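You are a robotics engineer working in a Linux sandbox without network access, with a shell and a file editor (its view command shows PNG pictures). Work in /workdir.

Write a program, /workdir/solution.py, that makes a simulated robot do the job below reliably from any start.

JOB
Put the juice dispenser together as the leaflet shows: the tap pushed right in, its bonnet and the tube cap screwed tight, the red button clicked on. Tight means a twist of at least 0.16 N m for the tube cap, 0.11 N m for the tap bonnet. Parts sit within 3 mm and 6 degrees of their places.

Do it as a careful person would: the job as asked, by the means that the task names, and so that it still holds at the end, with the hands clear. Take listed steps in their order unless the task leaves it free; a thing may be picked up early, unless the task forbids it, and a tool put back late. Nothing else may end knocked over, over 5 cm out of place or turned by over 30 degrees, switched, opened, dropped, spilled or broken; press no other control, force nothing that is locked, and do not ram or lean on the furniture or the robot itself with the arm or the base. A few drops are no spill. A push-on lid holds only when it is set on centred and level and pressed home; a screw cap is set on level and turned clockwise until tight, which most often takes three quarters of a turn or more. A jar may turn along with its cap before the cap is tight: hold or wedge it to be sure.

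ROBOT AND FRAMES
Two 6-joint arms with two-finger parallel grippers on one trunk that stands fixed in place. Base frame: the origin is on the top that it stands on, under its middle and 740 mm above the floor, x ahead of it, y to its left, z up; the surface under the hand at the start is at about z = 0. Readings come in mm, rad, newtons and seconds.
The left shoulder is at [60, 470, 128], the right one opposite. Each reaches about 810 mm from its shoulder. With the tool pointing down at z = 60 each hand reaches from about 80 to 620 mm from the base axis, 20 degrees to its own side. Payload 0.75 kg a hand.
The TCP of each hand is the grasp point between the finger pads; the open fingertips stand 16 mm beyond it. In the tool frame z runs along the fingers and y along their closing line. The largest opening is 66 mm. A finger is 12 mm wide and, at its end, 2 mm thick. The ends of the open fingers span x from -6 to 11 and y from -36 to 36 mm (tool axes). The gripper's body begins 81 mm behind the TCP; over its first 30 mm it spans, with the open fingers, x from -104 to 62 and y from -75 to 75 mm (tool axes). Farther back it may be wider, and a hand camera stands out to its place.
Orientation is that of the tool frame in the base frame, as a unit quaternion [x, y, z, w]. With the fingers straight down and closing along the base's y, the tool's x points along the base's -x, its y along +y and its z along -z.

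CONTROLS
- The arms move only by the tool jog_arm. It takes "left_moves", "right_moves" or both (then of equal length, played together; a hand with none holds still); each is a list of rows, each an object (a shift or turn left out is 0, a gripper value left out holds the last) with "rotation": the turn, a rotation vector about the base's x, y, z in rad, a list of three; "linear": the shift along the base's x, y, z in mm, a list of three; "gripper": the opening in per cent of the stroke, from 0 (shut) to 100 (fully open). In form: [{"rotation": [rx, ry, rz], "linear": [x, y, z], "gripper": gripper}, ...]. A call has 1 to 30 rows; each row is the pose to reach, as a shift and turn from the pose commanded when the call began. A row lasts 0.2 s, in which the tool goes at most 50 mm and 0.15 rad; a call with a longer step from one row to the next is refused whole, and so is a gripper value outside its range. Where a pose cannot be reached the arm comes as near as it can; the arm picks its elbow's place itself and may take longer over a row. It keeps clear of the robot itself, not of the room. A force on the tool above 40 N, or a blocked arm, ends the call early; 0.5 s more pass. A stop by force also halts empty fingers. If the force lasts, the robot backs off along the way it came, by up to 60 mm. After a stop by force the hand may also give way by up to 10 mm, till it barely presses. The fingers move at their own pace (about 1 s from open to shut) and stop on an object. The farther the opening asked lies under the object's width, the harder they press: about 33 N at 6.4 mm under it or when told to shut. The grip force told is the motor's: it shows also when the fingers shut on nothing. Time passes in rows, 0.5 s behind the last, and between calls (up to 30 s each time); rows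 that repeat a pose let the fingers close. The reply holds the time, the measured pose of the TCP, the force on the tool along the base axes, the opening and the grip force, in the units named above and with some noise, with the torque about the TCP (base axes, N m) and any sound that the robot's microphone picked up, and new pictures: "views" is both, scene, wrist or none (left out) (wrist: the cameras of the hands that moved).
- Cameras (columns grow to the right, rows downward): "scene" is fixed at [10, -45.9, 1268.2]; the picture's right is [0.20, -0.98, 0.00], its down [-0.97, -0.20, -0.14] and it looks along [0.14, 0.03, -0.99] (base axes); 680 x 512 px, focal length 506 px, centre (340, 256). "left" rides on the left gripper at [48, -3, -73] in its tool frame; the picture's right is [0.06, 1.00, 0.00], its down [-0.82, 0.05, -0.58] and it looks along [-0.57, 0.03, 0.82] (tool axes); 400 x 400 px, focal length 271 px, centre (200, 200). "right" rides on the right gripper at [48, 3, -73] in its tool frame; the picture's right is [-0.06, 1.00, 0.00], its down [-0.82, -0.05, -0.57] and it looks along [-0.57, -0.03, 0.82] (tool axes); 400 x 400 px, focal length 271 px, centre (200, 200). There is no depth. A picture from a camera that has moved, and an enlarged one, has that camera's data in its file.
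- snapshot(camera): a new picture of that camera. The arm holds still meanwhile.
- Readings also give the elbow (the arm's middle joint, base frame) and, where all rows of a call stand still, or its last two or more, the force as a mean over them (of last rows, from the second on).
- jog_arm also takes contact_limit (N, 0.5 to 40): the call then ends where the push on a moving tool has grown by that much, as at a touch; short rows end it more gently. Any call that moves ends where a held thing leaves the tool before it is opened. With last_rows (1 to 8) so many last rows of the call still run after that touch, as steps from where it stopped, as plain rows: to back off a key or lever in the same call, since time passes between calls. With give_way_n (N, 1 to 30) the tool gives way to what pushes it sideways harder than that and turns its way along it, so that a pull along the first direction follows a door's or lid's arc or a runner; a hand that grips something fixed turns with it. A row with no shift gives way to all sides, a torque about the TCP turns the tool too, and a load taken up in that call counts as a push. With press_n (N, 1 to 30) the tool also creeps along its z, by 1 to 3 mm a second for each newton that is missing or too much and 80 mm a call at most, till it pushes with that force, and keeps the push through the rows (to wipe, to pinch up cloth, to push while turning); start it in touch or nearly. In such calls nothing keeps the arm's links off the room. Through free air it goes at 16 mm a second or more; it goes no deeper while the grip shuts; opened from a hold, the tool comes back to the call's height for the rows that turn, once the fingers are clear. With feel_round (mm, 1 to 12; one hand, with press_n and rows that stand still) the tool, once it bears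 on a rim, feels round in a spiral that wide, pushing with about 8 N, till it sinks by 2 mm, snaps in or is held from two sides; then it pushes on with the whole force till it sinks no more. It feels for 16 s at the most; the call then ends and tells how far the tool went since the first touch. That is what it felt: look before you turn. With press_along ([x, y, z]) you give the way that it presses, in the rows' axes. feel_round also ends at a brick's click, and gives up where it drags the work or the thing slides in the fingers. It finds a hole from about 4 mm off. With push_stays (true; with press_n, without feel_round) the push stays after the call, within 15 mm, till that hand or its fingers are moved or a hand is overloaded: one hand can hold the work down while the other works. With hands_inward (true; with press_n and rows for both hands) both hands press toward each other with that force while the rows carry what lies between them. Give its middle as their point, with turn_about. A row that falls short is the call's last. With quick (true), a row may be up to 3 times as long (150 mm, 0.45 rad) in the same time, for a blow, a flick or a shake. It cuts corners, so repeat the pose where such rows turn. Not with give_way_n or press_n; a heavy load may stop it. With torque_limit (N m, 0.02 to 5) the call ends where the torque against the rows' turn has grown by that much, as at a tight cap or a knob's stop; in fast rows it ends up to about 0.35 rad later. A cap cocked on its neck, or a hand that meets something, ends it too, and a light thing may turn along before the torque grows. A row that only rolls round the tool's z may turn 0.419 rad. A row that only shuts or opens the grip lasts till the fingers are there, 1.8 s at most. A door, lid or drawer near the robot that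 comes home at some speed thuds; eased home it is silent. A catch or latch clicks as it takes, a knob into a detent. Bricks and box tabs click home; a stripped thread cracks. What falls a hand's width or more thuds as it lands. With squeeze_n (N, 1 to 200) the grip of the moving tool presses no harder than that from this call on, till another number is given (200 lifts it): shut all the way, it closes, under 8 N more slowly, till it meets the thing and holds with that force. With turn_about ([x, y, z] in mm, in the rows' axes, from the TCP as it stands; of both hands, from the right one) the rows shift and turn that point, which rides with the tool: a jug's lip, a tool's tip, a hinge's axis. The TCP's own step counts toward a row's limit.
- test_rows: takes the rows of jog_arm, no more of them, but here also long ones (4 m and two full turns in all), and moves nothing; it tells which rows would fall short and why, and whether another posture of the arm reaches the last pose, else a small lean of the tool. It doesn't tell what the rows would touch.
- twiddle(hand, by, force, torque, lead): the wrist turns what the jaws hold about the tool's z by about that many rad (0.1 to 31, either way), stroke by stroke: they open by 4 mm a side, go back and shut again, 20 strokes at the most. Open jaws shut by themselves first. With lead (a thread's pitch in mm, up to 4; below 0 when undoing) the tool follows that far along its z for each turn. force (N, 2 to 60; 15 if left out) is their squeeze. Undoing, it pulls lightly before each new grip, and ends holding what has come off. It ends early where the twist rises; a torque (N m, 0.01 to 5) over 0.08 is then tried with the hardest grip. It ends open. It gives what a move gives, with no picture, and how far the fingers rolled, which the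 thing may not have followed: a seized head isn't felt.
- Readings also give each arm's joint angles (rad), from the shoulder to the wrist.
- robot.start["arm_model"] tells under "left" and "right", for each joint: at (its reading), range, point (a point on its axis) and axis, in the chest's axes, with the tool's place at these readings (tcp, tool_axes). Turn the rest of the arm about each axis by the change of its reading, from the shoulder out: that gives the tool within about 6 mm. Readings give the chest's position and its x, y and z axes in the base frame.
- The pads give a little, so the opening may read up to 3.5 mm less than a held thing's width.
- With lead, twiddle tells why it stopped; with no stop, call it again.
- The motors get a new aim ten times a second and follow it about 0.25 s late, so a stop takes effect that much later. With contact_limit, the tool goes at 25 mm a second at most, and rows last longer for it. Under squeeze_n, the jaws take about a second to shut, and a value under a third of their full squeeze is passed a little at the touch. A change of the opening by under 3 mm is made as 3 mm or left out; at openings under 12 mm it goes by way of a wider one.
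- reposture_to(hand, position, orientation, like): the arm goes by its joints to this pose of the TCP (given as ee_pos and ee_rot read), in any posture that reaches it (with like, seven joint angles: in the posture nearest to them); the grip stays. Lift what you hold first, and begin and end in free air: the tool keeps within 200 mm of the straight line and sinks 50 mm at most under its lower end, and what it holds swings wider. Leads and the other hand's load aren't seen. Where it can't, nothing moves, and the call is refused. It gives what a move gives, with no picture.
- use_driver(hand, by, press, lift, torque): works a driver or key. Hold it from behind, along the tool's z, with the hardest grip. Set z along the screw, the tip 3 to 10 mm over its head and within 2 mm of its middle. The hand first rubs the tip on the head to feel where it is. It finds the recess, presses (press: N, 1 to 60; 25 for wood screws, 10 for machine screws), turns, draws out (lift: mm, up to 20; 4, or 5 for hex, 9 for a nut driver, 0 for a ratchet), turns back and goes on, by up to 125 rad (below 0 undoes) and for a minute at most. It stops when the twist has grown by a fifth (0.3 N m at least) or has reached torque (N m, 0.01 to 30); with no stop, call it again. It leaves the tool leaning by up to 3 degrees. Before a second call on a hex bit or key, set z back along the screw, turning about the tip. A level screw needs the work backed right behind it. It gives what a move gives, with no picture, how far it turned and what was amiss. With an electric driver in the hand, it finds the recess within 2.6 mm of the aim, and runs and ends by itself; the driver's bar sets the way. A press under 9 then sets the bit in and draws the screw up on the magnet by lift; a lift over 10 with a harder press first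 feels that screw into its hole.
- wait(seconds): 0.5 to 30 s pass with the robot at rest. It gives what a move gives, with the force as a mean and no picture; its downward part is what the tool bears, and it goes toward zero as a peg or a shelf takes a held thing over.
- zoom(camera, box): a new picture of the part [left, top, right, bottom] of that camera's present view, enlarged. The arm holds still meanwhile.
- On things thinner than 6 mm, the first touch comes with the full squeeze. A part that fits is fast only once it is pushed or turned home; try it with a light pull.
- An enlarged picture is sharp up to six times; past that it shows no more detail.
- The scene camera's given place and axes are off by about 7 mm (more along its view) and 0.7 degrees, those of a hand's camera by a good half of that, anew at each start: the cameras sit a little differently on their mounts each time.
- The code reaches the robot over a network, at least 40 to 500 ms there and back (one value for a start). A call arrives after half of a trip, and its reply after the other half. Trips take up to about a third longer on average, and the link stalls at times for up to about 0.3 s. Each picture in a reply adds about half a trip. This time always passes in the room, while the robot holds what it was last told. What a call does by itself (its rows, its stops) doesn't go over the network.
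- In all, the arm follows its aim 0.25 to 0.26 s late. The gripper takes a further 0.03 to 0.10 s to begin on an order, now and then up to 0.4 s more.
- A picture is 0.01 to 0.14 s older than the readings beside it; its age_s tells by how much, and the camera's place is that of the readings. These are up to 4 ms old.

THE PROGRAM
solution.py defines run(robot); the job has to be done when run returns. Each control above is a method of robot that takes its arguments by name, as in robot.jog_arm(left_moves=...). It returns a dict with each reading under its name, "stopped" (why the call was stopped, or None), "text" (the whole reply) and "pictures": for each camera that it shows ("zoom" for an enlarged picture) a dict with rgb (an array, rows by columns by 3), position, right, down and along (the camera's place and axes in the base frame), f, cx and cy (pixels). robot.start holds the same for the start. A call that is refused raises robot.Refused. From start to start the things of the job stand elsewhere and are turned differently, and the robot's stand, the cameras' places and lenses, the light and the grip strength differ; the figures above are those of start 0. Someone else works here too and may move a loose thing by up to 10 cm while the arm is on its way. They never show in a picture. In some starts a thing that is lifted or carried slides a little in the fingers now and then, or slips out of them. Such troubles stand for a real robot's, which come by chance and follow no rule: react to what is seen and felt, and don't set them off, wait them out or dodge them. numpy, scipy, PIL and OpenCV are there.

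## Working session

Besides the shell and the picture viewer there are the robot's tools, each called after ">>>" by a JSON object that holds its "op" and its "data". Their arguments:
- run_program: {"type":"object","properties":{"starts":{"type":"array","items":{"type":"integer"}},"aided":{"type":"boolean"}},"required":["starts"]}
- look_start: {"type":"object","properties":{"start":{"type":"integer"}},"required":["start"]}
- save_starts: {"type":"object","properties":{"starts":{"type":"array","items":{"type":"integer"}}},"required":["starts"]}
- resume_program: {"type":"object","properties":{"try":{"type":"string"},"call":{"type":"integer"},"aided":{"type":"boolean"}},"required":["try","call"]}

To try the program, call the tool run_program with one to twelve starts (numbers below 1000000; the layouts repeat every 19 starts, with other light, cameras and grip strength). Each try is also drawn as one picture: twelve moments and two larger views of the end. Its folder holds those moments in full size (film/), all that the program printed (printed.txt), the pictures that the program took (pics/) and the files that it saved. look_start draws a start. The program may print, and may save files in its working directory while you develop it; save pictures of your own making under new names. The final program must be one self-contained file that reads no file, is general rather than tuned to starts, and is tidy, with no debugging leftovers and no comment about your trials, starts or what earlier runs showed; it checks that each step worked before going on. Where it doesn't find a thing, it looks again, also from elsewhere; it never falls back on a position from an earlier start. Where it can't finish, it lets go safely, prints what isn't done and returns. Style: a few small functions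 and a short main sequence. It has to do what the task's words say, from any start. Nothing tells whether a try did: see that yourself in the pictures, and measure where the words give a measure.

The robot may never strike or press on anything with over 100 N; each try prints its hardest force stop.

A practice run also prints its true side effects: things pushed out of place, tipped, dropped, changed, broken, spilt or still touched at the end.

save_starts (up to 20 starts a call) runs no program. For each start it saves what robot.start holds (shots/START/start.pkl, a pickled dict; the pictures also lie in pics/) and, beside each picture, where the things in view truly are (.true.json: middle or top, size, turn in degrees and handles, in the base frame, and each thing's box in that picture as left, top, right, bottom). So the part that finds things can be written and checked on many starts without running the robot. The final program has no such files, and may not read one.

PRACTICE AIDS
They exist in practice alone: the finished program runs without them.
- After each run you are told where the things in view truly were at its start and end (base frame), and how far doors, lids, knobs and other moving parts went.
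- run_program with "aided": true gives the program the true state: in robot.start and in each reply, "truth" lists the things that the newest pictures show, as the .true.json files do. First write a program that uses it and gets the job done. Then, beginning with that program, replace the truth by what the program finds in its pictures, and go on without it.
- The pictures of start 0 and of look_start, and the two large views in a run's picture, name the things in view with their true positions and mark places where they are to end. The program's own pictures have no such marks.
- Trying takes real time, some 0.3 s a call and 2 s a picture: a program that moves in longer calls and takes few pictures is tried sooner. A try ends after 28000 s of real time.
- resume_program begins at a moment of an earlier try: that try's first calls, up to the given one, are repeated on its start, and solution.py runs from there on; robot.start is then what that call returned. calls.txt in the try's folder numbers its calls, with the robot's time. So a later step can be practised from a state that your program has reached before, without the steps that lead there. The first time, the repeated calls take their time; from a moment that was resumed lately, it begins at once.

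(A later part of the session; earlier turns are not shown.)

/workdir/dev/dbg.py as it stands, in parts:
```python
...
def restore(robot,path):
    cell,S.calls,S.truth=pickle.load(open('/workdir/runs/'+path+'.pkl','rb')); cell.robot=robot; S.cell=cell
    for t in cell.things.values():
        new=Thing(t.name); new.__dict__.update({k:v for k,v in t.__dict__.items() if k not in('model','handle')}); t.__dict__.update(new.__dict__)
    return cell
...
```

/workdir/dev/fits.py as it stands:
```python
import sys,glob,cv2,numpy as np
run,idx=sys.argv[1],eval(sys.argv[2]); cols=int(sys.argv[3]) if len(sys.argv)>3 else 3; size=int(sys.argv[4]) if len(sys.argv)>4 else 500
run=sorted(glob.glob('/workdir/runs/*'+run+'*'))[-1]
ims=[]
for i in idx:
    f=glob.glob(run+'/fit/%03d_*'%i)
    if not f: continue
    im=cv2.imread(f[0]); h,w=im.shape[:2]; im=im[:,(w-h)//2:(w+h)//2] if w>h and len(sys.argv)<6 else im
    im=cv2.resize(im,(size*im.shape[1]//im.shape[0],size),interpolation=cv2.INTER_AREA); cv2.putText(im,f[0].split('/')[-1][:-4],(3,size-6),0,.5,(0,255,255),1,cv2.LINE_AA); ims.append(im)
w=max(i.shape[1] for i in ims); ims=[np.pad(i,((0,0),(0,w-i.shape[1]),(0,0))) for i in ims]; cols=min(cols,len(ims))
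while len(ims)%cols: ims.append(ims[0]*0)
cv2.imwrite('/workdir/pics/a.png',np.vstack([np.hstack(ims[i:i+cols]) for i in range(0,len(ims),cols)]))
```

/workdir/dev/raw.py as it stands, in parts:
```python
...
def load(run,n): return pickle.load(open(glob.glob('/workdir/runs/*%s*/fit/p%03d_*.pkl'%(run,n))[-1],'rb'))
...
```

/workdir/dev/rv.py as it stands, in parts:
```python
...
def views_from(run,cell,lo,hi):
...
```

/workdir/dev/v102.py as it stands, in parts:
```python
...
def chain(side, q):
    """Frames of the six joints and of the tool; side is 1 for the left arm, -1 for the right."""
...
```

```bash
cd /workdir/dev; ./lg 102_start253 "=== STEP 10" "zzz" | grep -v " stand score" | cut -c1-170 | head -90
```

```text
=== STEP 10 fit the ice tube #861 t1644
> fetch tube #861 t1644
-> pick right tube #861 t1644
 fit 173 rest ok r tube score 0.69 n 150 sur 1.8 moved [-0.8 0.4 0. 0.3 0.5 -0.3] vs truth [5.4 1.1 -0.6 0.9 -0.5 0. ]
 fit 174 rest ok r tube score 0.55 n 169 sur 0.2 moved [-0.1 0.5 -0.1 -0. 0.1 0.2] vs truth [5.3 1.5 -0.7 1. -0.5 0. ]
 fit 175 held ok r tube score 0.56 n 194 sur 1.0 moved [-2.9 3.1 0.5 1.5 1.5 -0.1] vs truth [1.3 4. -2.1 3.3 -1.6 1. ]
 [0.28, 0.55, 0.31, 0.2, 0.16, 0.33, 0.23]
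> insert right #870 t1657
XXXX insert raised: the right arm cannot reach its goal ['insert', 'travel']
> recover #870 t1657
-> lay_by right #875 t1667
--> put_down right #875 t1667
 fit 176 held ok r tube score 0.53 n 113 sur 0.7 moved [-0.2 1.2 0.2 0.7 0.1 0.3] vs truth [6.6 -0.5 -1.6 0.3 -0.6 3. ]
 [0.43, 0.53, 0.36, 0.42, 0.2, 0.34, 0.33]
---> release right #882 t1678
 fit 177 rest ok r tube score 0.71 n 93 sur 1.2 moved [3.7 -5. 0. -0.1 0.1 0. ] vs truth [9.5 -2.2 0. 0.1 0.2 0. ]
 fit 180 rest ok r tube score 0.58 n 117 sur 0.4 moved [-0.6 1. 0.2 0.6 0.5 -0. ] vs truth [8.7 -1.3 0.2 0.7 -0.3 0. ]
 fit 181 rest ok r tube score 0.53 n 115 sur 3.4 moved [-0.4 -4.2 -1.1 -0.5 -0.1 -0.1] vs truth [9. -5.5 -1. 0.5 0.2 0. ]
 fit 182 rest ok r tube score 0.54 n 104 sur 1.7 moved [0.9 1.9 -0.3 0.2 -0.1 0.1] vs truth [9.3 -1.9 -1.1 0.5 -0.1 0. ]
=== STEP 10 fit the ice tube #905 t1746
> fetch tube #905 t1746
-> pick right tube #905 t1746
 fit 183 rest ok r tube score 0.71 n 89 sur 0.7 moved [-0.6 1.9 0. -0.2 0. 0.8] vs truth [8.1 -1. -0.9 0.5 0.1 0. ]
 fit 184 rest ok r tube score 0.65 n 169 sur 1.4 moved [0.2 -1. 0.1 -0.5 -0.1 1.8] vs truth [8.5 -2. -0.9 0.4 0.6 0. ]
 fit 185 held ok r tube score 0.59 n 113 sur 1.6 moved [-0.6 -5.6 0.3 -2.7 0.7 0.2] vs truth [8.8 -8.1 -0.4 0.4 3.7 0. ]
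 [0.27, 0.58, 0.36, 0.45, 0.27, 0.38, 0.32]
> insert right #914 t1760
XXXX insert raised: the right arm cannot reach its goal ['insert', 'travel']
> recover #914 t1760
-> lay_by right #919 t1770
--> put_down right #919 t1770
 fit 186 held ok r tube score 0.59 n 113 sur 0.6 moved [0.3 -0. -0.1 -0.2 -0.3 -0.2] vs truth [10.6 -4.7 -0.7 -0.7 0.1 3. ]
 [0.37, 0.59, 0.41, 0.34, 0.2, 0.41, 0.26]
---> release right #925 t1780
 fit 187 rest ok r tube score 0.70 n 93 sur 1.4 moved [1.5 6.9 0. -0.1 0.2 -0. ] vs truth [8.3 -1. 0. 0.2 0.2 0. ]
 fit 190 rest ok r tube score 0.57 n 110 sur 0.3 moved [-0.2 -0.2 0.6 0.4 0.3 0. ] vs truth [8.1 -1.2 0.6 0.6 -0.2 0. ]
 fit 191 rest ok r tube score 0.44 n 102 sur 3.0 moved [-2. 0.1 -4.9 -0.4 -0.5 0. ] vs truth [6.3 -1.4 -4.3 -0. 0.1 0. ]
 !! #946 STOP: None | right hand out of reach, approached as far as the arm can: row 10 (row 10: joint 6 at its end (1 is at the shoulder); short by 7.0 mm and 0.105 rad)
 fit 192 rest FAIL r tube score 0.07 n 79 sur 0.5 moved [0.2 0.3 0.5 -0. 0. 0. ] vs truth [7.2 -0.8 -3.2 0.1 0.1 0. ]
 !! #949 STOP: None | right hand out of reach, approached as far as the arm can: row 2 (row 2: joint 6 at its end (1 is at the shoulder); short by 13.0 mm and 0.105 rad)
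=== STEP 10 fit the ice tube #949 t1853
> fetch tube #949 t1853
-> pick right tube #949 t1853
 !! #950 STOP: None | right hand out of reach, approached as far as the arm can: row 1 (row 1: joint 6 at its end (1 is at the shoulder); short by 14.0 mm and 0.087 rad)
 fit 193 rest ok r tube score 0.57 n 64 sur 2.0 moved [-9.8 6.8 0. 0. 0.1 -0. ] vs truth [-3.8 3.8 -3.7 0.2 0. 0. ]
 !! #952 STOP: None | right hand out of reach, approached as far as the arm can: row 1 (row 1: joint 6 at its end (1 is at the shoulder); short by 14.0 mm and 0.07 rad)
 !! #953 STOP: None | right hand out of reach, approached as far as the arm can: row 1 (row 1: joint 6 at its end (1 is at the shoulder); short by 22.0 mm and 0.122 rad)
 fit 194 rest ok r tube score 0.51 n 64 sur 1.2 moved [1.3 -7.1 0.1 -0.1 0. 0.1] vs truth [-1.3 -2.9 -3.6 0.2 0.1 0. ]
 !! #955 STOP: None | right hand out of reach, approached as far as the arm can: row 1 (row 1: joint 6 at its end (1 is at the shoulder); short by 13.0 mm and 0.07 rad)
 !! #956 STOP: None | right hand out of reach, approached as far as the arm can: row 1 (row 1: joint 6 at its end (1 is at the shoulder); short by 24.0 mm and 0.122 rad)
XXXX pick raised: the right hand does not get down to the tube ['pick', 'seize']
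> recover #956 t1859
 !! #962 STOP: None | right hand out of reach, approached as far as the arm can: row 2 (row 2: joint 6 at its end (1 is at the shoulder); short by 13.0 mm and 0.105 rad)
 !! #972 STOP: None | right hand out of reach, approached as far as the arm can: row 2 (row 2: joint 6 at its end (1 is at the shoulder); short by 13.0 mm and 0.105 rad)
 !! #973 STOP: None | right hand out of reach, approached as far as the arm can: row 1 (row 1: joint 6 at its end (1 is at the shoulder); short by 30.0 mm and 0.087 rad)
 fit 197 rest ok r tube score 0.59 n 90 sur 1.1 moved [4.1 -1.8 1. -0.5 0. -0. ] vs truth [3. -4. -2.7 0.1 0.6 0. ]
 !! #975 STOP: None | right hand out of reach, approached as far as the arm can: row 3 (row 3: joint 6 at its end (1 is at the shoulder); short by 4.0 mm and 0.07 rad)
 fit 198 rest ok r tube score 0.58 n 87 sur 1.4 moved [0.8 1.8 0.8 0.2 -0.1 0. ] vs truth [3.3 -2.1 -2. 0.1 0.4 0. ]
 !! #978 STOP: None | right hand out of reach, approached as far as the arm can: row 17 (row 17: joint 5 at its end (1 is at the shoulder); short by 6.0 mm and 0.105 rad)
 fit 199 rest ok r tube score 0.42 n 85 sur 2.9 moved [0.6 -3.2 2.5 0. 0. -0.1] vs truth [4.1 -5.8 -0.1 0.1 0.4 0. ]
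=== STEP 10 fit the ice tube #981 t1916
> fetch tube #981 t1916
-> pick right tube #981 t1916
 fit 200 rest ok r tube score 0.61 n 150 sur 2.3 moved [6.7 0.2 0. -0.7 -0.3 1.5] vs truth [9.6 -3.1 -0.7 -0.3 1. 0. ]
 fit 201 rest ok r tube score 0.72 n 172 sur 2.2 moved [-0.4 -1.3 0.1 -0.7 0. -0.6] vs truth [9.5 -4.6 -0.6 -0.4 1.7 0. ]
 fit 202 held ok r tube score 0.56 n 114 sur 1.3 moved [0.8 -3.7 0.1 -1.9 -0.1 -0.2] vs truth [13.8 -9.2 -0.2 -2.7 3.9 2. ]
 [0.25, 0.55, 0.36, 0.39, 0.2, 0.35, 0.33]
> insert right #992 t1932
XXXX insert raised: the right arm cannot reach its goal ['insert', 'travel']
> recover #992 t1932
-> lay_by right #997 t1942
--> put_down right #997 t1942
 fit 203 held ok r tube score 0.50 n 113 sur 0.4 moved [0.1 -0.7 -0.1 -0.2 0. -0. ] vs truth [4.5 -1.5 -0.9 1.2 1.4 4. ]
 [0.45, 0.5, 0.36, 0.25, 0.28, 0.38, 0.32]
---> release right #1003 t1952
 fit 204 rest ok r tube score 0.66 n 96 sur 1.8 moved [3.7 9.2 0. -0.1 -0.3 0. ] vs truth [9.2 -2.8 -0. 0.2 0.2 0. ]
 fit 207 rest ok r tube score 0.59 n 110 sur 0.6 moved [0.8 -1.8 0. -0.7 -1.2 -0. ] vs truth [7.3 -2.5 0. 1.5 0.9 0. ]
 fit 208 rest ok r tube score 0.53 n 98 sur 3.2 moved [2.1 0.4 -6.8 0.3 -0.1 -0. ] vs truth [6.6 -4.6 -6.6 1.2 1.1 0. ]
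 !! #1023 STOP: None | right hand out of reach, approached as far as the arm can: row 29 (row 29: joint 5 at its end (1 is at the shoulder); short by 3.0 mm and 0.052 rad
 fit 209 rest FAIL r tube score 0.01 n 24 sur 0.0 moved [0. -0.1 -0. -0. -0. 0. ] vs truth [6.8 -3.7 -5.7 1.3 1.1 0. ]
=== STEP 10 fit the ice tube #1026 t2023
> fetch tube #1026 t2023
-> pick right tube #1026 t2023
 fit 210 rest ok r tube score 0.47 n 150 sur 0.4 moved [0. 1.5 -0. 0.1 0. 0.5] vs truth [8.2 -4.5 -5.7 1.2 1.1 0. ]
 fit 211 rest ok r tube score 0.42 n 169 sur 1.3 moved [0.5 -0.3 -0. 0.5 -0. 4. ] vs truth [7.7 -4.8 -5.7 0.8 1.3 0. ]
 fit 212 held ok r tube score 0.41 n 189 sur 2.0 moved [0.7 2.6 -1.8 0.9 0.6 -0.7] vs truth [10.8 -7.5 -8.1 -0.8 1.8 1. ]
 [0.23, 0.3, 0.39, 0.23, 0.25, 0.3, 0.36]
> insert right #1035 t2038
 fit 213 held ok r tube score 0.38 n 189 sur 0.6 moved [-1.6 -1.3 0.2 -0.5 0.8 0. ] vs truth [4.5 0.4 -6.6 1.4 0.1 1. ]
 [0.34, 0.38, 0.41, 0.38, 0.37, 0.27, 0.2]
```

```bash
cd /workdir/dev; cat > cal.py <<'E'
import glob
from dbg import *
for d in sorted(glob.glob('/workdir/runs/%s*'%sys.argv[1])):
  for k in (sys.argv[2].split(',') if len(sys.argv)>2 else ['15']):
    f=d+'/ck%s.pkl'%k
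    if os.path.exists(f):
        cell=pickle.load(open(f,'rb'))[0]; e=cell.survey.errors*np.array(2*([57.3]*6+[1]*3+[57.3]*3)); print(d[-3:],k,e[:12],e[12:])
E
export PYTHONPATH=.:$PYTHONPATH; python3 cal.py 102; python3 cal.py 102_start253 0,4,6,8,10; python3 - <<'E'
import pickle
s=pickle.load(open('/workdir/shots/0/start.pkl','rb')) 
for j in s['arm_model']['right']['joints'] if 'joints' in s['arm_model']['right'] else s['arm_model']['right']: print(j)
E
./lg 102_start253 "fit 21[23] " "zzz" | grep -v " stand score" | cut -c1-170 | head -50
```

```text
247 15 [ 0.5  0.   0.1 -0.4 -0.1 -1.2 -3.8  2.1  5.1 -0.  -0.1  0.7] [-0.9 -0.   0.3  1.6  2.2 -1.3  3.5  1.7 -2.   0.3  0.4 -0.5]
249 15 [ 1.5  0.3 -0.3 -4.  -0.8 -4.1 -0.1 -0.4  8.2 -0.2 -1.   1.8] [ 0.7  0.5 -0.1 -1.8 -1.  -1.7 -0.9  0.8 -8.1 -0.1  0.8 -0.5]
252 15 [-1.2 -0.  -0.   3.1  1.5  1.1 -1.6 -0.6 -3.4 -0.1  0.3 -0.5] [ 0.8  0.2  0.1 -2.   0.7 -0.7  2.8  0.3 -5.8  0.   0.1 -0.4]
253 15 [-1.7 -0.1  0.2  3.6  0.   0.3  0.2  3.8  3.2 -0.1 -0.1 -0.2] [ 1.7  0.6 -0.2 -3.7 -2.9 -0.2  1.6  6.  -4.1 -0.   0.2 -0. ]
254 15 [  1.9   0.7  -0.3  -6.4   0.1   1.1  -4.3  -2.8 -10.3  -0.1   0.1  -0.5] [-0.1  0.  -0.3  1.3 -1.  -2.7 -0.   0.7 -3.6 -0.2  0.6 -1.2]
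255 15 [ 0.6  0.1 -0.  -1.9  0.1 -1.5 -0.6  0.2  1.6  0.2 -0.3  0.7] [ 0.2 -0.1 -0.2 -0.2 -0.4  1.1  1.3  2.6 -5.7  0.1 -0.8  0.1]
256 15 [-0.4 -0.3 -0.1  1.  -0.7 -0.3 -4.4 -4.9  7.1  0.   0.1  0.3] [-0.5 -0.3  0.   1.  -1.1  3.   3.3  2.8 -1.3  0.  -1.1  1. ]
257 15 [ 0.5  0.1  0.1  0.  -1.3 -0.4 -1.1  2.6  1.9 -0.2 -0.1  0.1] [ 0.1  0.3  0.1 -1.7  0.8 -0.7  1.5  2.7 -6.3 -0.1  0.4 -0.1]
258 15 [ 0.9  0.2  0.2 -1.5 -0.3  0.1 -0.4 -1.2 -6.9 -0.   0.2  0.1] [ 1.   0.2  0.3 -3.7  1.3  1.9  2.   2.   0.9  0.3 -0.5  0.8]
262 15 [-2.6  0.3 -0.7  6.9  2.2  0.5  0.3  0.3  1.  -0.1  0.1 -0.2] [ 1.   0.3 -0.2 -3.3  0.9 -1.  -4.6  0.3  4.1 -0.1 -0.2 -0.7]
263 15 [-0.4 -0.3 -0.2  2.5 -1.4 -2.8 -0.8  1.2 -2.6 -0.5 -0.8  1.1] [ 0.2 -0.1  0.1 -2.  -0.1  1.   4.   0.5  2.  -0.3 -0.6  0.2]
265 15 [-0.5 -0.3 -0.   1.  -0.3 -0.2 -0.5  0.6  4.7  0.3  0.   0.1] [-1.  -0.2 -0.3  2.3 -0.2  1.1 -0.   1.6  4.2 -0.4 -0.2  0.5]
253 0 [-1.7 -0.   0.1  3.6  0.   0.3 -0.1  3.6  3.3 -0.1 -0.  -0.2] [ 1.7  0.6 -0.4 -3.7 -2.8 -0.2  1.2  7.  -3.3  0.2  0.2 -0. ]
253 4 [-1.7 -0.1  0.2  3.6 -0.   0.3  0.2  3.8  3.1 -0.1 -0.1 -0.2] [ 1.7  0.5 -0.3 -3.7 -2.9 -0.2  1.2  6.7 -3.4  0.1  0.2 -0. ]
253 6 [-1.7 -0.1  0.2  3.6  0.   0.3  0.1  3.7  3.2 -0.1 -0.1 -0.2] [ 1.7  0.5 -0.2 -3.7 -3.  -0.2  1.8  6.8 -4.   0.1  0.2 -0. ]
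253 8 [-1.7 -0.1  0.2  3.6  0.   0.3  0.1  3.7  3.2 -0.1 -0.1 -0.2] [ 1.7  0.5 -0.2 -3.7 -2.9 -0.2  1.8  6.8 -4.1  0.1  0.2 -0. ]
253 10 [-1.7 -0.1  0.2  3.6  0.   0.3  0.2  3.7  3.2 -0.1 -0.1 -0.2] [ 1.7  0.6 -0.2 -3.7 -3.  -0.2  1.9  6.8 -4.2  0.1  0.2 -0. ]
at
range
point
axis
slides
tcp
tool_axes
 fit 212 held ok r tube score 0.41 n 189 sur 2.0 moved [0.7 2.6 -1.8 0.9 0.6 -0.7] vs truth [10.8 -7.5 -8.1 -0.8 1.8 1. ]
 [0.23, 0.3, 0.39, 0.23, 0.25, 0.3, 0.36]
> insert right #1035 t2038
 fit 213 held ok r tube score 0.38 n 189 sur 0.6 moved [-1.6 -1.3 0.2 -0.5 0.8 0. ] vs truth [4.5 0.4 -6.6 1.4 0.1 1. ]
 [0.34, 0.38, 0.41, 0.38, 0.37, 0.27, 0.2]
 fit 215 rest ok r tank score 0.44 n 193 sur 2.4 moved [0.4 1.6 0.4 0.5 0.4 -0.1] vs truth [2.2 4.3 -0.8 0.1 0.2 2.7]
 fit 216 held ok r tube score 0.40 n 189 sur 0.3 moved [0. 0.3 0. 0. 0. -0. ] vs truth [4.8 1.4 -6.1 0.3 -0.7 0. ]
 [0.33, 0.4, 0.33, 0.31, 0.35, 0.29, 0.2]
 fit 218 rest ok r tank score 0.49 n 252 sur 3.4 moved [-1.8 0.7 0.9 0.5 0.8 0.1] vs truth [0.7 4.2 -0.1 0.2 0.6 2.9]
 fit 219 held ok r tube score 0.40 n 189 sur 0.5 moved [0.8 0.9 0.2 0.3 -0.5 -0. ] vs truth [5.2 3.4 -6.9 -0. -1.6 0. ]
 [0.33, 0.4, 0.38, 0.36, 0.4, 0.28, 0.32]
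 fit 221 rest ok r tank score 0.28 n 291 sur 1.9 moved [-0.7 0. 0.9 0.2 0.4 0.1] vs truth [1.3 3.7 0.3 -0. 0.3 2.9]
-> enter right #1046 t2060
-< enter True
> release right #1057 t2072
> is_seated right tube #1060 t2075
 fit 223 rest ok r tank score 0.38 n 409 sur 1.7 moved [1.3 1. 0.1 -0.2 -0.2 -1.2] vs truth [1.8 3.1 -0.8 -0.6 -0.5 0.6]
 fit 224 rest ok r tube score 0.66 n 107 sur 1.5 moved [-0.2 -2.5 -0.5 -1.1 1. -0. ] vs truth [3.1 -2.9 -6. 1.3 0.7 0. ]
 fit 226 rest ok r tank score 0.38 n 362 sur 1.5 moved [0.7 1. 0. -0.2 -0. -0.2] vs truth [1.9 3.8 -0.9 -0.6 -0.3 0.5]
 fit 227 rest ok r tube score 0.49 n 108 sur 1.6 moved [1.4 -0.2 1.8 -0.1 -0.2 -0. ] vs truth [4.3 -2. -4.2 1. 0.6 0. ]
 fit 229 rest ok r tank score 0.40 n 321 sur 1.2 moved [-0.5 -0.5 0.9 0. 0.1 0.1] vs truth [1.1 2.8 -0.1 -0.4 -0.2 0.7]
 fit 230 rest ok r tube score 0.47 n 104 sur 1.9 moved [-0.7 0.9 2.1 0.2 -0.3 0. ] vs truth [2.6 -1.8 -2.7 0.9 0.3 0. ]
 misfit [0.5 -2.6 0.5 0.5]
 TRUTH tube [250.0, 67.0, 199.0] yaw -45.0 tilt 0 [139.0, 259.0] in seat [-1. -0.3 0. 0. 0. 50. ]
< is_seated False
> let_go #1068 t2097
CHECKPOINT ck15 call 1075
END #1075 t2110
```

```bash
cd /workdir/dev; export PYTHONPATH=.:$PYTHONPATH; python3 - <<'E'
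import pickle
s=pickle.load(open('/workdir/shots/0/start.pkl','rb')) 
print(s['arm_model']['right']['range'])
E
python3 raw.py 102_start253 "[174,175,184,185]" 400;  ./lg 102_start253 "fit 191 " "fit 194" all | cut -c1-220
```

```text
[[-3.05433, 3.05433], [-1.81514, 1.22173], [0.0, 0.0], [0.03491, 3.10669], [-3.05433, 3.05433], [-1.8326, 2.19911], [-3.05433, 3.05433]]
 fit 191 rest ok r tube score 0.44 n 102 sur 3.0 moved [-2. 0.1 -4.9 -0.4 -0.5 0. ] vs truth [6.3 -1.4 -4.3 -0. 0.1 0. ]
 . #944 t1841 jog_ r 30 g66 [65.4 -453.2 253.1] F [2. 1. -3.] M [0.0, -0.1, 0.0] gap 65.5 lead 147 
 . #945 t1848 jog_ r 30 g66 [131.9 -503.8 263.4] F [-1. 0. 2.] M [0.13, -0.09, 0.12] gap 65.5 lead 89 
 . #946 t1851 jog_ r 28 g66 [160.6 -479.3 251.9] F [0. -2. 2.] M [-0.14, 0.03, -0.06] gap 65.5 lead 38 
 !! #946 STOP: None | right hand out of reach, approached as far as the arm can: row 10 (row 10: joint 6 at its end (1 is at the shoulder); short by 7.0 mm and 0.105 rad)
 . follow err [2.9 97.3 -16. ] bias [0.2 0.2 1.1]
 . #947 snapshot right
 fit 192 rest FAIL r tube score 0.07 n 79 sur 0.5 moved [0.2 0.3 0.5 -0. 0. 0. ] vs truth [7.2 -0.8 -3.2 0.1 0.1 0. ]
-> withdraw left #947 t1851
-> withdraw right #947 t1851
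 . #948 t1852 jog_ r 1 [160.8 -478.6 251.9] F [-0. -1. 2.] M [-0.13, 0.02, -0.04] gap 65.5 lead 4 
 . #949 t1853 jog_ r 30 [158.7 -476.9 261.3] F [-2. -2. -5.] M [-0.08, 0.01, -0.06] gap 65.5 lead 7 
 !! #949 STOP: None | right hand out of reach, approached as far as the arm can: row 2 (row 2: joint 6 at its end (1 is at the shoulder); short by 13.0 mm and 0.105 rad)
 . follow err [196.3 6.9 230.9] bias [0.2 0.2 1.1]
=== STEP 10 fit the ice tube #949 t1853
> fetch tube #949 t1853
-> pick right tube #949 t1853
 . #950 t1854 jog_ r 14 g62 [157.7 -474.8 261.4] F [-0. -2. -4.] M [0.09, 0.0, 0.11] gap 61.4 lead 4 
 !! #950 STOP: None | right hand out of reach, approached as far as the arm can: row 1 (row 1: joint 6 at its end (1 is at the shoulder); short by 14.0 mm and 0.087 rad)
 . follow err [101.5 109.7 -94.7] bias [0.2 0.2 1.1]
 . #951 snapshot right
 fit 193 rest ok r tube score 0.57 n 64 sur 2.0 moved [-9.8 6.8 0. 0. 0.1 -0. ] vs truth [-3.8 3.8 -3.7 0.2 0. 0. ]
 . #952 t1856 jog_ r 18 [158.3 -475.2 261.8] F [-1. -1. -2.] M [-0.13, -0.02, -0.07] gap 61.4 lead 3 
 !! #952 STOP: None | right hand out of reach, approached as far as the arm can: row 1 (row 1: joint 6 at its end (1 is at the shoulder); short by 14.0 mm and 0.07 rad)
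 . follow err [90.3 115. -125.1] bias [0.2 0.2 1.1]
 . #953 t1857 jog_ r 7 [159.4 -477. 262.5] F [0. 1. 1.] M [-0.12, 0.0, -0.1] gap 61.4 lead 3 
 !! #953 STOP: None | right hand out of reach, approached as far as the arm can: row 1 (row 1: joint 6 at its end (1 is at the shoulder); short by 22.0 mm and 0.122 rad)
 . settle 1 [89.2 116.8 -130.8 -16.9 2.6 -65.8]
 . #954 snapshot right
```

View /workdir/pics/a.png

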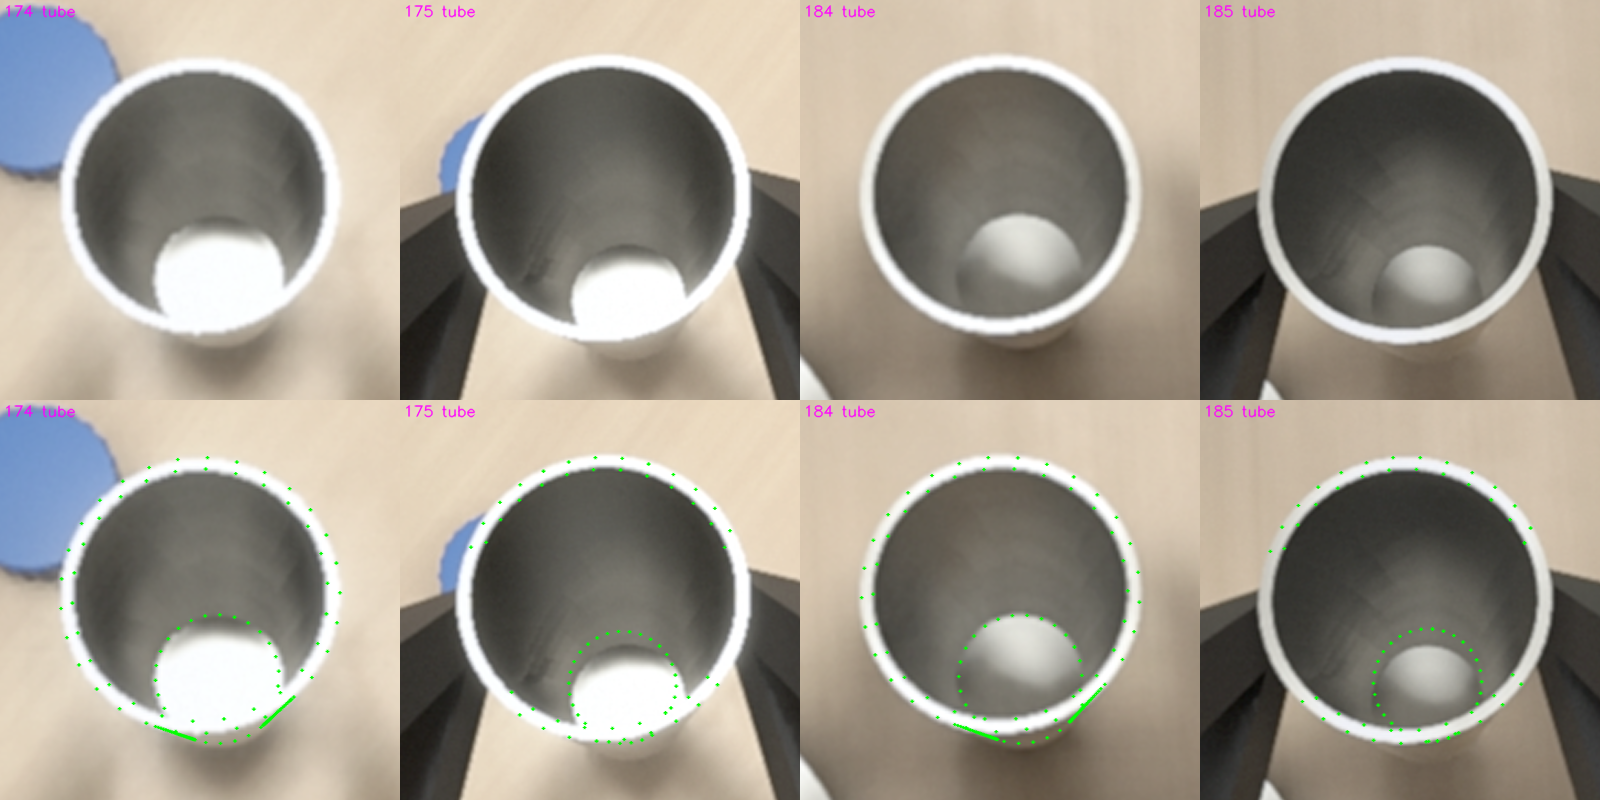

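```bash
cd /workdir/runs/102_start253; ls | head -30; sed -n 943,950p calls.txt | cut -c1-300; ls pics | sed -n '/^19[0-9]/p' | head -30
```

```text
calls.txt
ck0.pkl
ck1.pkl
ck10.pkl
ck15.pkl
ck2.pkl
ck3.pkl
ck4.pkl
ck5.pkl
ck6.pkl
ck7.pkl
ck8.pkl
ck9.pkl
film
film.png
fit
log.txt
pics
printed.txt
solution.py
943 1833.8 s snapshot
944 1841.2 s jog_arm
945 1847.9 s jog_arm
946 1850.9 s jog_arm
947 1851.0 s snapshot
948 1852.0 s jog_arm
949 1853.1 s jog_arm
950 1854.4 s jog_arm
192_left.json
192_left.png
194_left.json
194_left.png
```

```bash
cd /workdir/dev; export PYTHONPATH=.:$PYTHONPATH; cat > t36.py <<'E'
from rv import *
run='102_start253'; cell=restore(None,run+'/ck10'); np.set_printoptions(precision=2)
for f in sorted(glob.glob('/workdir/runs/%s/pics/*right.json'%run),key=lambda f:int(f.split('/')[-1].split('_')[0])):
    n=int(f.split('/')[-1].split('_')[0])
    if 935<n<1030:
        v=views_from(run,cell,n,n)[0]; q=v.stance.q; w=chain(-1,q)[4][:3,3]-SHOULDER[-1]; print(n,q,w.round())
E
python3 t36.py; grep -c "out of reach" ../runs/10[02]*/log.txt; ./lg 102_start253 "fit 190 " "fit 192" all | cut -c1-120
```

```text
944 [-0.   -0.13  2.09  0.48  1.76  0.67] [299.  -0. 191.]
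956 [ 0.16 -0.07  1.68  0.2   2.05 -0.11] [335.  54. 291.]
958 [-0.99 -1.18  2.53  0.81  1.83  0.11] [ 21. -31. 235.]
961 [ 2.21 -0.83  2.5  -0.77  2.04 -1.83] [-70.  94. 216.]
966 [ 0.79 -0.13  2.07 -0.4   1.78 -0.7 ] [210. 214. 196.]
968 [ 0.8  -0.08  2.13 -0.39  1.69 -0.65] [209. 217. 165.]
973 [ 0.81 -0.09  2.12 -0.4   1.73 -0.65] [208. 217. 174.]
980 [ 0.81 -0.13  2.13 -0.37  1.69 -0.65] [203. 211. 180.]
988 [ 0.81 -0.14  2.1  -0.37  1.74 -0.66] [202. 213. 193.]
1000 [ 0.1  -0.05  1.64  0.29  2.1   0.04] [341.  33. 298.]
1003 [-1.35 -1.18  2.54  0.89  1.93  2.79] [  9. -38. 232.]
1007 [-1.65 -1.23  2.32  0.49  1.96  2.1 ] [ -0.  -2. 295.]
1011 [ 1.25 -1.21  2.27 -0.47  1.97 -1.62] [  0.   1. 307.]
1014 [ 1.1  -1.21  2.27 -0.44  1.91 -1.73] [  1.   1. 307.]
../runs/100_start220/log.txt:0
../runs/100_start221/log.txt:0
../runs/100_start222/log.txt:0
../runs/100_start223/log.txt:0
../runs/100_start224/log.txt:0
../runs/100_start225/log.txt:0
../runs/100_start226/log.txt:0
../runs/100_start227/log.txt:1
../runs/100_start228/log.txt:0
../runs/100_start229/log.txt:0
../runs/100_start231/log.txt:0
../runs/100_start232/log.txt:0
../runs/102_start247/log.txt:0
../runs/102_start249/log.txt:0
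../runs/102_start252/log.txt:0
../runs/102_start253/log.txt:13
../runs/102_start254/log.txt:0
../runs/102_start255/log.txt:0
../runs/102_start256/log.txt:0
../runs/102_start257/log.txt:0
../runs/102_start258/log.txt:0
../runs/102_start262/log.txt:0
../runs/102_start263/log.txt:0
../runs/102_start265/log.txt:0
 fit 190 rest ok r tube score 0.57 n 110 sur 0.3 moved [-0.2 -0.2 0.6 0.4 0.3 0. ] vs truth [8.1 -1.2 0.6 0.6 -0.2 0. ]
 . #941 t1831 jog_ r 30 g66 [187.1 -446. 250.8] F [1. -1. 2.] M [-0.14, 0.0, -0.08] gap 65.5 lead 113 
 . #942 t1834 jog_ r 10 g66 [196.6 -442.2 222.1] F [-1. -1. 2.] M [0.07, 0.1, 0.11] gap 65.5 lead 34 
 . follow err [-1. 1.1 -0.3] bias [0.2 0.2 1.1]
 . #943 snapshot right
 fit 191 rest ok r tube score 0.44 n 102 sur 3.0 moved [-2. 0.1 -4.9 -0.4 -0.5 0. ] vs truth [6.3 -1.4 -4.3 -0. 0.1 0. ]
 . #944 t1841 jog_ r 30 g66 [65.4 -453.2 253.1] F [2. 1. -3.] M [0.0, -0.1, 0.0] gap 65.5 lead 147 
 . #945 t1848 jog_ r 30 g66 [131.9 -503.8 263.4] F [-1. 0. 2.] M [0.13, -0.09, 0.12] gap 65.5 lead 89 
 . #946 t1851 jog_ r 28 g66 [160.6 -479.3 251.9] F [0. -2. 2.] M [-0.14, 0.03, -0.06] gap 65.5 lead 38 
 !! #946 STOP: None | right hand out of reach, approached as far as the arm can: row 10 (row 10: joint 6 at its end (1 i
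 . follow err [2.9 97.3 -16. ] bias [0.2 0.2 1.1]
 . #947 snapshot right
```

```bash
cd /workdir/dev; export PYTHONPATH=.:$PYTHONPATH; ./lg 102_start254 "=== STEP 1" "zzz" | grep -v " stand score" | cut -c1-190 | head -80
```

```text
=== STEP 1 fit the drip grid #251 t609
> fit grid #251 t609
-> fetch grid #251 t609
--> pick left grid #251 t609
 fit 41 rest ok l grid score 0.67 n 440 sur 0.5 moved [-0.5 -0.7 -0.2 0.1 -0.1 0.1] vs truth [-2.8 -0.4 -0.7 -0.1 -0.1 -179.7]
 fit 42 rest ok l grid score 0.63 n 506 sur 0.8 moved [0.2 0.2 -0.3 0.2 -0.2 -0. ] vs truth [-3. -0.6 -1. -0.4 -0.4 -179.8]
 fit 43 held ok l grid score 0.60 n 563 sur 2.1 moved [-10.4 -0.2 -12. -1.1 23.8 0.4] vs truth [0.3 -0.1 -0.9 35.3 1.4 -175.8]
 [0.14, 0.25, 0.27, 0.29, 0.2, 0.26, 0.3, 0.58, 0.29, 0.36, 0.32, 0.34, 0.24, 0.34, 0.29, 0.38, 0.3]
-> insert left #261 t624
XXXX insert raised: the grid has swung too far in the fingers ['insert', 'check_swing']
> recover #261 t624
-> lay_by left #266 t640
--> put_down left #266 t640
 !! #268 STOP: stopped in row 11 (left hand): the force on the tool passed its limit at 47 N (the readings are from after the stop); the commanded pose is now the measured one | stopped in r
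XXXX put_down raised: stopped in row 11 (left hand): the force on the tool passed its limit at 47 N (the readings are from after the stop); the commanded pose is now the measured one ['put_d
> recover #268 t650
-> lay_by left #275 t664
--> put_down left #275 t664
 !! #277 STOP: stopped in row 9 (left hand): the held thing left the tool; the commanded pose is now the measured one | heard: thud / stopped in row 9 (left hand): the held thing left the to
XXXX put_down raised: stopped in row 9 (left hand): the held thing left the tool; the commanded pose is now the measured one ['put_down', 'travel', 'follow', 'jog']
> recover #277 t674
 fit 46 rest FAIL l grid score 0.11 n 573 sur 4.4 moved [0.3 -17.8 0.6 2. 1.9 -0.8] vs truth [1.8 -27.4 62.3 2.5 -3.3 143.6]
 fit 47 rest FAIL l grid score 0.14 n 588 sur 4.1 moved [-2.2 -9.9 8.3 3.6 -5.1 -4.2] vs truth [-0.5 -36. 69.2 12. -3.9 140.1]
 fit 48 rest FAIL l grid score 0.09 n 619 sur 3.4 moved [-6.7 -10.8 -2.9 2.2 2.6 0.4] vs truth [3.3 -36.7 57.8 1.6 -2.8 144.8]
-> find grid #302 t753
--> search #313 t784
 search grid MISSING
--> station_views #313 t784
--> search #339 t825
 search grid [268.5 172.5 0.2] yaw 41 err [-0.5 4.5 -6.3]
 fit 49 rest ok l tank score 0.36 n 374 sur 1.0 moved [0.8 2.2 -2.3 0.6 -0.3 -0.5] vs truth [-2.9 4.9 -2.4 0.6 -0.3 -0.2]
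 fit 50 rest ok l tank score 0.35 n 463 sur 3.3 moved [-1.3 -2.6 -1. -1.2 0.4 0. ] vs truth [-3.9 2.5 -3.1 -0.5 0. -0.2]
 fit 51 rest ok l tank score 0.38 n 413 sur 1.3 moved [0. 0.6 1.4 -0.1 0. -0. ] vs truth [-3.6 3.8 -1.3 -0.2 -0.1 -0.2]
 fit 52 rest ok r tube score 0.65 n 104 sur 0.3 moved [-0.3 0.8 -0.6 -0.2 -0.1 0. ] vs truth [2.8 5.2 -0.5 -0.1 0.2 0. ]
 fit 53 rest ok r tube score 0.52 n 116 sur 0.8 moved [0.2 -0.7 0.7 0.3 -0.1 -0. ] vs truth [2.9 4.6 0.2 -0.1 -0.1 0. ]
 fit 54 rest ok r tube score 0.64 n 110 sur 0.8 moved [-0.4 -0.5 0.3 0. -0.2 -0. ] vs truth [2.5 4.2 0.4 -0.3 -0.1 0. ]
=== STEP 1 fit the drip grid #362 t919
> move_aside grid #362 t919
-> move grid #362 t919
--> pick left grid #362 t919
 fit 55 rest FAIL l grid score 0.39 n 404 sur 1.1 moved [2.9 -0.5 0. -0.1 -0. 6.6] vs truth [-5.4 -3.3 -6.3 -0.1 0.3 -171.9]
XXXX pick raised: the grid is not where it was ['pick', 'seize', 'spot']
> recover #364 t926
 fit 58 rest ok l grid score 0.60 n 617 sur 4.9 moved [-2.3 -4.5 0.6 -16.1 2.6 -1.8] vs truth [-0.3 0.7 -5.7 -3.6 -25.4 177.9]
 fit 59 rest ok l grid score 0.71 n 600 sur 3.2 moved [3.1 -1.1 2.8 0.1 -1.2 0.3] vs truth [-3.4 0.7 -2.9 1.7 25.1 -178.1]
 fit 60 rest ok l grid score 0.64 n 589 sur 3.2 moved [0.9 -0.9 0.8 -0.4 -1.3 0.4] vs truth [-3.4 1.1 -2.3 0. 25.5 -177.6]
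 fit 61 rest ok l tank score 0.33 n 381 sur 0.8 moved [2.6 0.8 -1.2 0.5 -1. -0.7] vs truth [-1. 4.2 -3. 0.3 -1.1 -0.9]
 fit 62 rest ok l tank score 0.37 n 424 sur 2.8 moved [-2.1 -1.3 0.8 -0.6 0.8 0.2] vs truth [-3.2 2.9 -2.3 -0.4 -0.3 -0.7]
 fit 63 rest ok l tank score 0.37 n 445 sur 1.5 moved [-0.6 0.4 1.2 -0.1 0.4 0.1] vs truth [-2.9 3.8 -1.5 -0.2 -0.3 -0.6]
 fit 64 rest ok r tube score 0.62 n 104 sur 0.4 moved [-0. 0.9 -1. -0.3 0.3 0. ] vs truth [2.6 5.4 -0.6 0. 0.2 0. ]
 fit 65 rest ok r tube score 0.68 n 113 sur 1.2 moved [-0.2 -1.1 1.2 0.3 -0.4 -0. ] vs truth [2.4 4.3 0.6 -0.3 -0.1 0. ]
 fit 66 rest ok r tube score 0.54 n 112 sur 0.2 moved [0.2 0. -0.1 0. 0. -0. ] vs truth [2.5 4.6 0.4 -0.2 -0.1 0. ]
=== STEP 1 fit the drip grid #409 t1067
> move_aside grid #409 t1067
-> move grid #409 t1067
--> pick left grid #409 t1067
 fit 67 rest ok l grid score 0.68 n 464 sur 0.3 moved [0.4 0.2 0.3 -0. -0.1 0.6] vs truth [-3.6 0.6 -2.6 0.3 25.2 -177.2]
 fit 68 rest ok l grid score 0.64 n 541 sur 0.7 moved [0.3 -0.1 0.2 -0.2 0.3 -0.5] vs truth [-3.9 0.6 -2.5 0.6 25.6 -177.7]
 !! #418 STOP: stopped in row 5 (left hand): the held thing left the tool; the commanded pose is now the measured one | stopped in row 5 (left hand): the held thing left the tool; the comman
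XXXX pick raised: stopped in row 5 (left hand): the held thing left the tool; the commanded pose is now the measured one ['pick', 'glide', 'follow', 'jog']
> let_go #418 t1084
CHECKPOINT ck15 call 425
END #425 t1094
```

```bash
cd /workdir/dev; export PYTHONPATH=.:$PYTHONPATH; python3 fits.py 102_start254 "[42,43,55,59,67,68]" 3 480; ./lg 102_start254 "fit 42 " "fit 44" all | cut -c1-120
```

```text
 fit 42 rest ok l grid score 0.63 n 506 sur 0.8 moved [0.2 0.2 -0.3 0.2 -0.2 -0. ] vs truth [-3. -0.6 -1. -0.4 -0.4 -179
 . #256 t619 jog_ l 4 [148.6 321.3 31.3] F [0. -1. 4.] M [0.13, 0.04, 0.01] gap 66.0 lead 28 
 . follow err [-0.2 -0. 0.3] bias [-0.8 1.6 2.1]
 . #257 t620 jog_ l 1 [148.5 321.4 27.9] F [2. -1. 3.] M [0.13, 0.02, 0.0] gap 66.0 lead 6 
 . #258 t621 jog_ l 1 [148.3 321.4 26.3] F [1. -1. 2.] M [0.11, 0.02, 0.01] gap 66.0 lead 4 
 . settle 2 [0.2 -0.2 0.3 -0. 0.1 -0. ]
 . #259 t623 jog_ l 1 g0 [148.4 321.7 25.8] F [0. -0. 2.] M [-0.1, -0.01, 0.02] gap 45.1 lead 3 
 . #260 t624 jog_ l 5 [148.4 324.7 64.5] F [0. 1. -8.] M [-0.33, -0.16, -0.08] gap 45.1 lead 35 
 . follow err [0. -3. 1.3] bias [-0.7 0. 2.8]
 . #261 snapshot left
 fit 43 held ok l grid score 0.60 n 563 sur 2.1 moved [-10.4 -0.2 -12. -1.1 23.8 0.4] vs truth [0.3 -0.1 -0.9 35.3 1.4 -
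 [0.14, 0.25, 0.27, 0.29, 0.2, 0.26, 0.3, 0.58, 0.29, 0.36, 0.32, 0.34, 0.24, 0.34, 0.29, 0.38, 0.3]
-> insert left #261 t624
XXXX insert raised: the grid has swung too far in the fingers ['insert', 'check_swing']
> recover #261 t624
 . #262 t631 jog_ l 1 [148.4 324.6 64.7] F [1. 1. -2.] M [-0.26, -0.05, -0.04] gap 45.1 lead 9 
-> withdraw left #262 t631
 . #263 t632 jog_ l 1 [148.4 324.6 64.7] F [1. 0. -2.] M [-0.25, -0.03, 0.0] gap 45.1 lead 5 
 . #264 t638 jog_ l 28 [353.9 468.8 492.6] F [-4. -0. -8.] M [0.05, -0.13, 0.05] gap 45.1 lead 499 
 . follow err [1.1 1.2 -0.4] bias [-0.2 0.6 2.6]
 . #265 t639 jog_ r 1 [352.2 -471.4 492.8] F [-4. 1. -8.] M [-0.02, -0.14, -0.04] gap 66.0 lead 8 
 . #266 t640 jog_ r 1 g66 [352.1 -471.4 492.8] F [-4. 0. -9.] M [-0.09, -0.16, -0.06] gap 66.0 lead 6 
-> withdraw right #266 t640
-> lay_by left #266 t640
--> put_down left #266 t640
 . #267 t647 jog_ l 30 [254.7 246.3 217.6] F [-0. -1. 2.] M [0.07, 0.07, 0.15] gap 45.1 lead 372 
 . #268 t650 jog_ l 11 [204.5 211.4 74.9] F [0. -1. 5.] M [-0.05, 1.54, 0.01] gap 45.1 lead 149 
 !! #268 STOP: stopped in row 11 (left hand): the force on the tool passed its limit at 47 N (the readings are from afte
XXXX put_down raised: stopped in row 11 (left hand): the force on the tool passed its limit at 47 N (the readings are fr
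> recover #268 t650
 . #269 t651 jog_ l 1 [204.5 211.5 74.9] F [-1. 1. 6.] M [-0.04, 1.44, -0.03] gap 45.1 lead 6 
-> withdraw left #269 t651
 . #270 t652 jog_ l 1 [204.5 211.5 75. ] F [0. 0. 5.] M [-0.06, 1.41, -0.05] gap 45.1 lead 6 
 . #271 t653 jog_ l 4 [204.1 214.1 103.2] F [0. -0. -5.] M [-0.04, 0.1, -0.12] gap 45.1 lead 21 
 . follow err [0.4 -2.6 1.8] bias [0.1 -0.8 3.4]
 . #272 t660 jog_ l 30 [373.8 395.4 396.3] F [0. 0. -4.] M [0.0, -0.15, 0.02] gap 45.1 lead 368 
 . #273 t663 jog_ l 9 [354. 468.9 493.2] F [-0. 0. -6.] M [0.02, -0.14, 0.02] gap 45.1 lead 112 
 . follow err [1. 1.1 -1. ] bias [0.6 -0.3 2.9]
 . #274 t664 jog_ r 1 [351.4 -471.6 492.2] F [-2. 0. -6.] M [-0.03, -0.14, -0.03] gap 66.0 lead 7 
 . #275 t664 jog_ r 1 g66 [350.6 -471.9 492.7] F [-4. 2. -8.] M [-0.01, -0.16, -0.05] gap 66.0 lead 8 
-> withdraw right #275 t664
-> lay_by left #275 t664
--> put_down left #275 t664
 . #276 t672 jog_ l 30 [235.6 173.3 230. ] F [-0. -1. 2.] M [0.07, 0.08, 0.14] gap 45.1 lead 414 
 . #277 t674 jog_ l 11 [206.2 204.8 88.7] F [-1. -0. -0.] M [0.03, -0.14, 0.0] gap 0.0 lead 149 
 !! #277 STOP: stopped in row 9 (left hand): the held thing left the tool; the commanded pose is now the measured one | 
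XXXX put_down raised: stopped in row 9 (left hand): the held thing left the tool; the commanded pose is now the measured
> recover #277 t674
 . #278 t675 jog_ l 1 [206.2 204.8 88.7] F [-1. 0. -1.] M [0.05, -0.13, 0.03] gap 0.0 lead 7 
 . #279 t676 jog_ l 1 g12 [206.2 204.8 88.6] F [-0. -1. -1.] M [0.02, -0.18, 0.05] gap 12.1 lead 7 
-> withdraw left #279 t676
 . #280 t677 jog_ l 1 [206.2 204.8 88.6] F [-0. 1. -1.] M [0.05, -0.13, 0.04] gap 12.1 lead 7 
 . #281 t679 jog_ l 4 [206.5 206.3 117.3] F [1. 0. -4.] M [-0.08, 0.06, -0.11] gap 12.1 lead 21 
 . follow err [-0.4 -1.5 1.4] bias [0.5 -1.1 3.5]
 . #282 t686 jog_ l 30 [372.2 399. 395.2] F [-0. -1. -4.] M [0.02, -0.17, -0.04] gap 12.1 lead 360 
 . #283 t688 jog_ l 9 [353.2 469.1 492.4] F [0. -1. -4.] M [0.03, -0.13, 0.05] gap 12.1 lead 112 
 . follow err [1.8 0.9 -0.3] bias [1.4 -0.7 3.4]
 . #284 t689 jog_ r 1 [351.4 -472.1 491.8] F [4. 0. 5.] M [0.04, -0.02, -0.01] gap 66.0 lead 9 
 . #285 t690 jog_ r 1 g66 [351.2 -472.1 491.7] F [2. 0. 2.] M [0.0, -0.13, 0.03] gap 66.0 lead 9 
-> withdraw right #285 t690
 . #286 t694 jog_ l 13 g66 [254.3 175.4 346.9] F [0. -1. 3.] M [-0.04, -0.1, 0.09] gap 66.0 lead 335 
 . follow err [-0.2 0.8 -0.2] bias [1.3 -0.3 3.2]
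 . #287 snapshot left
```

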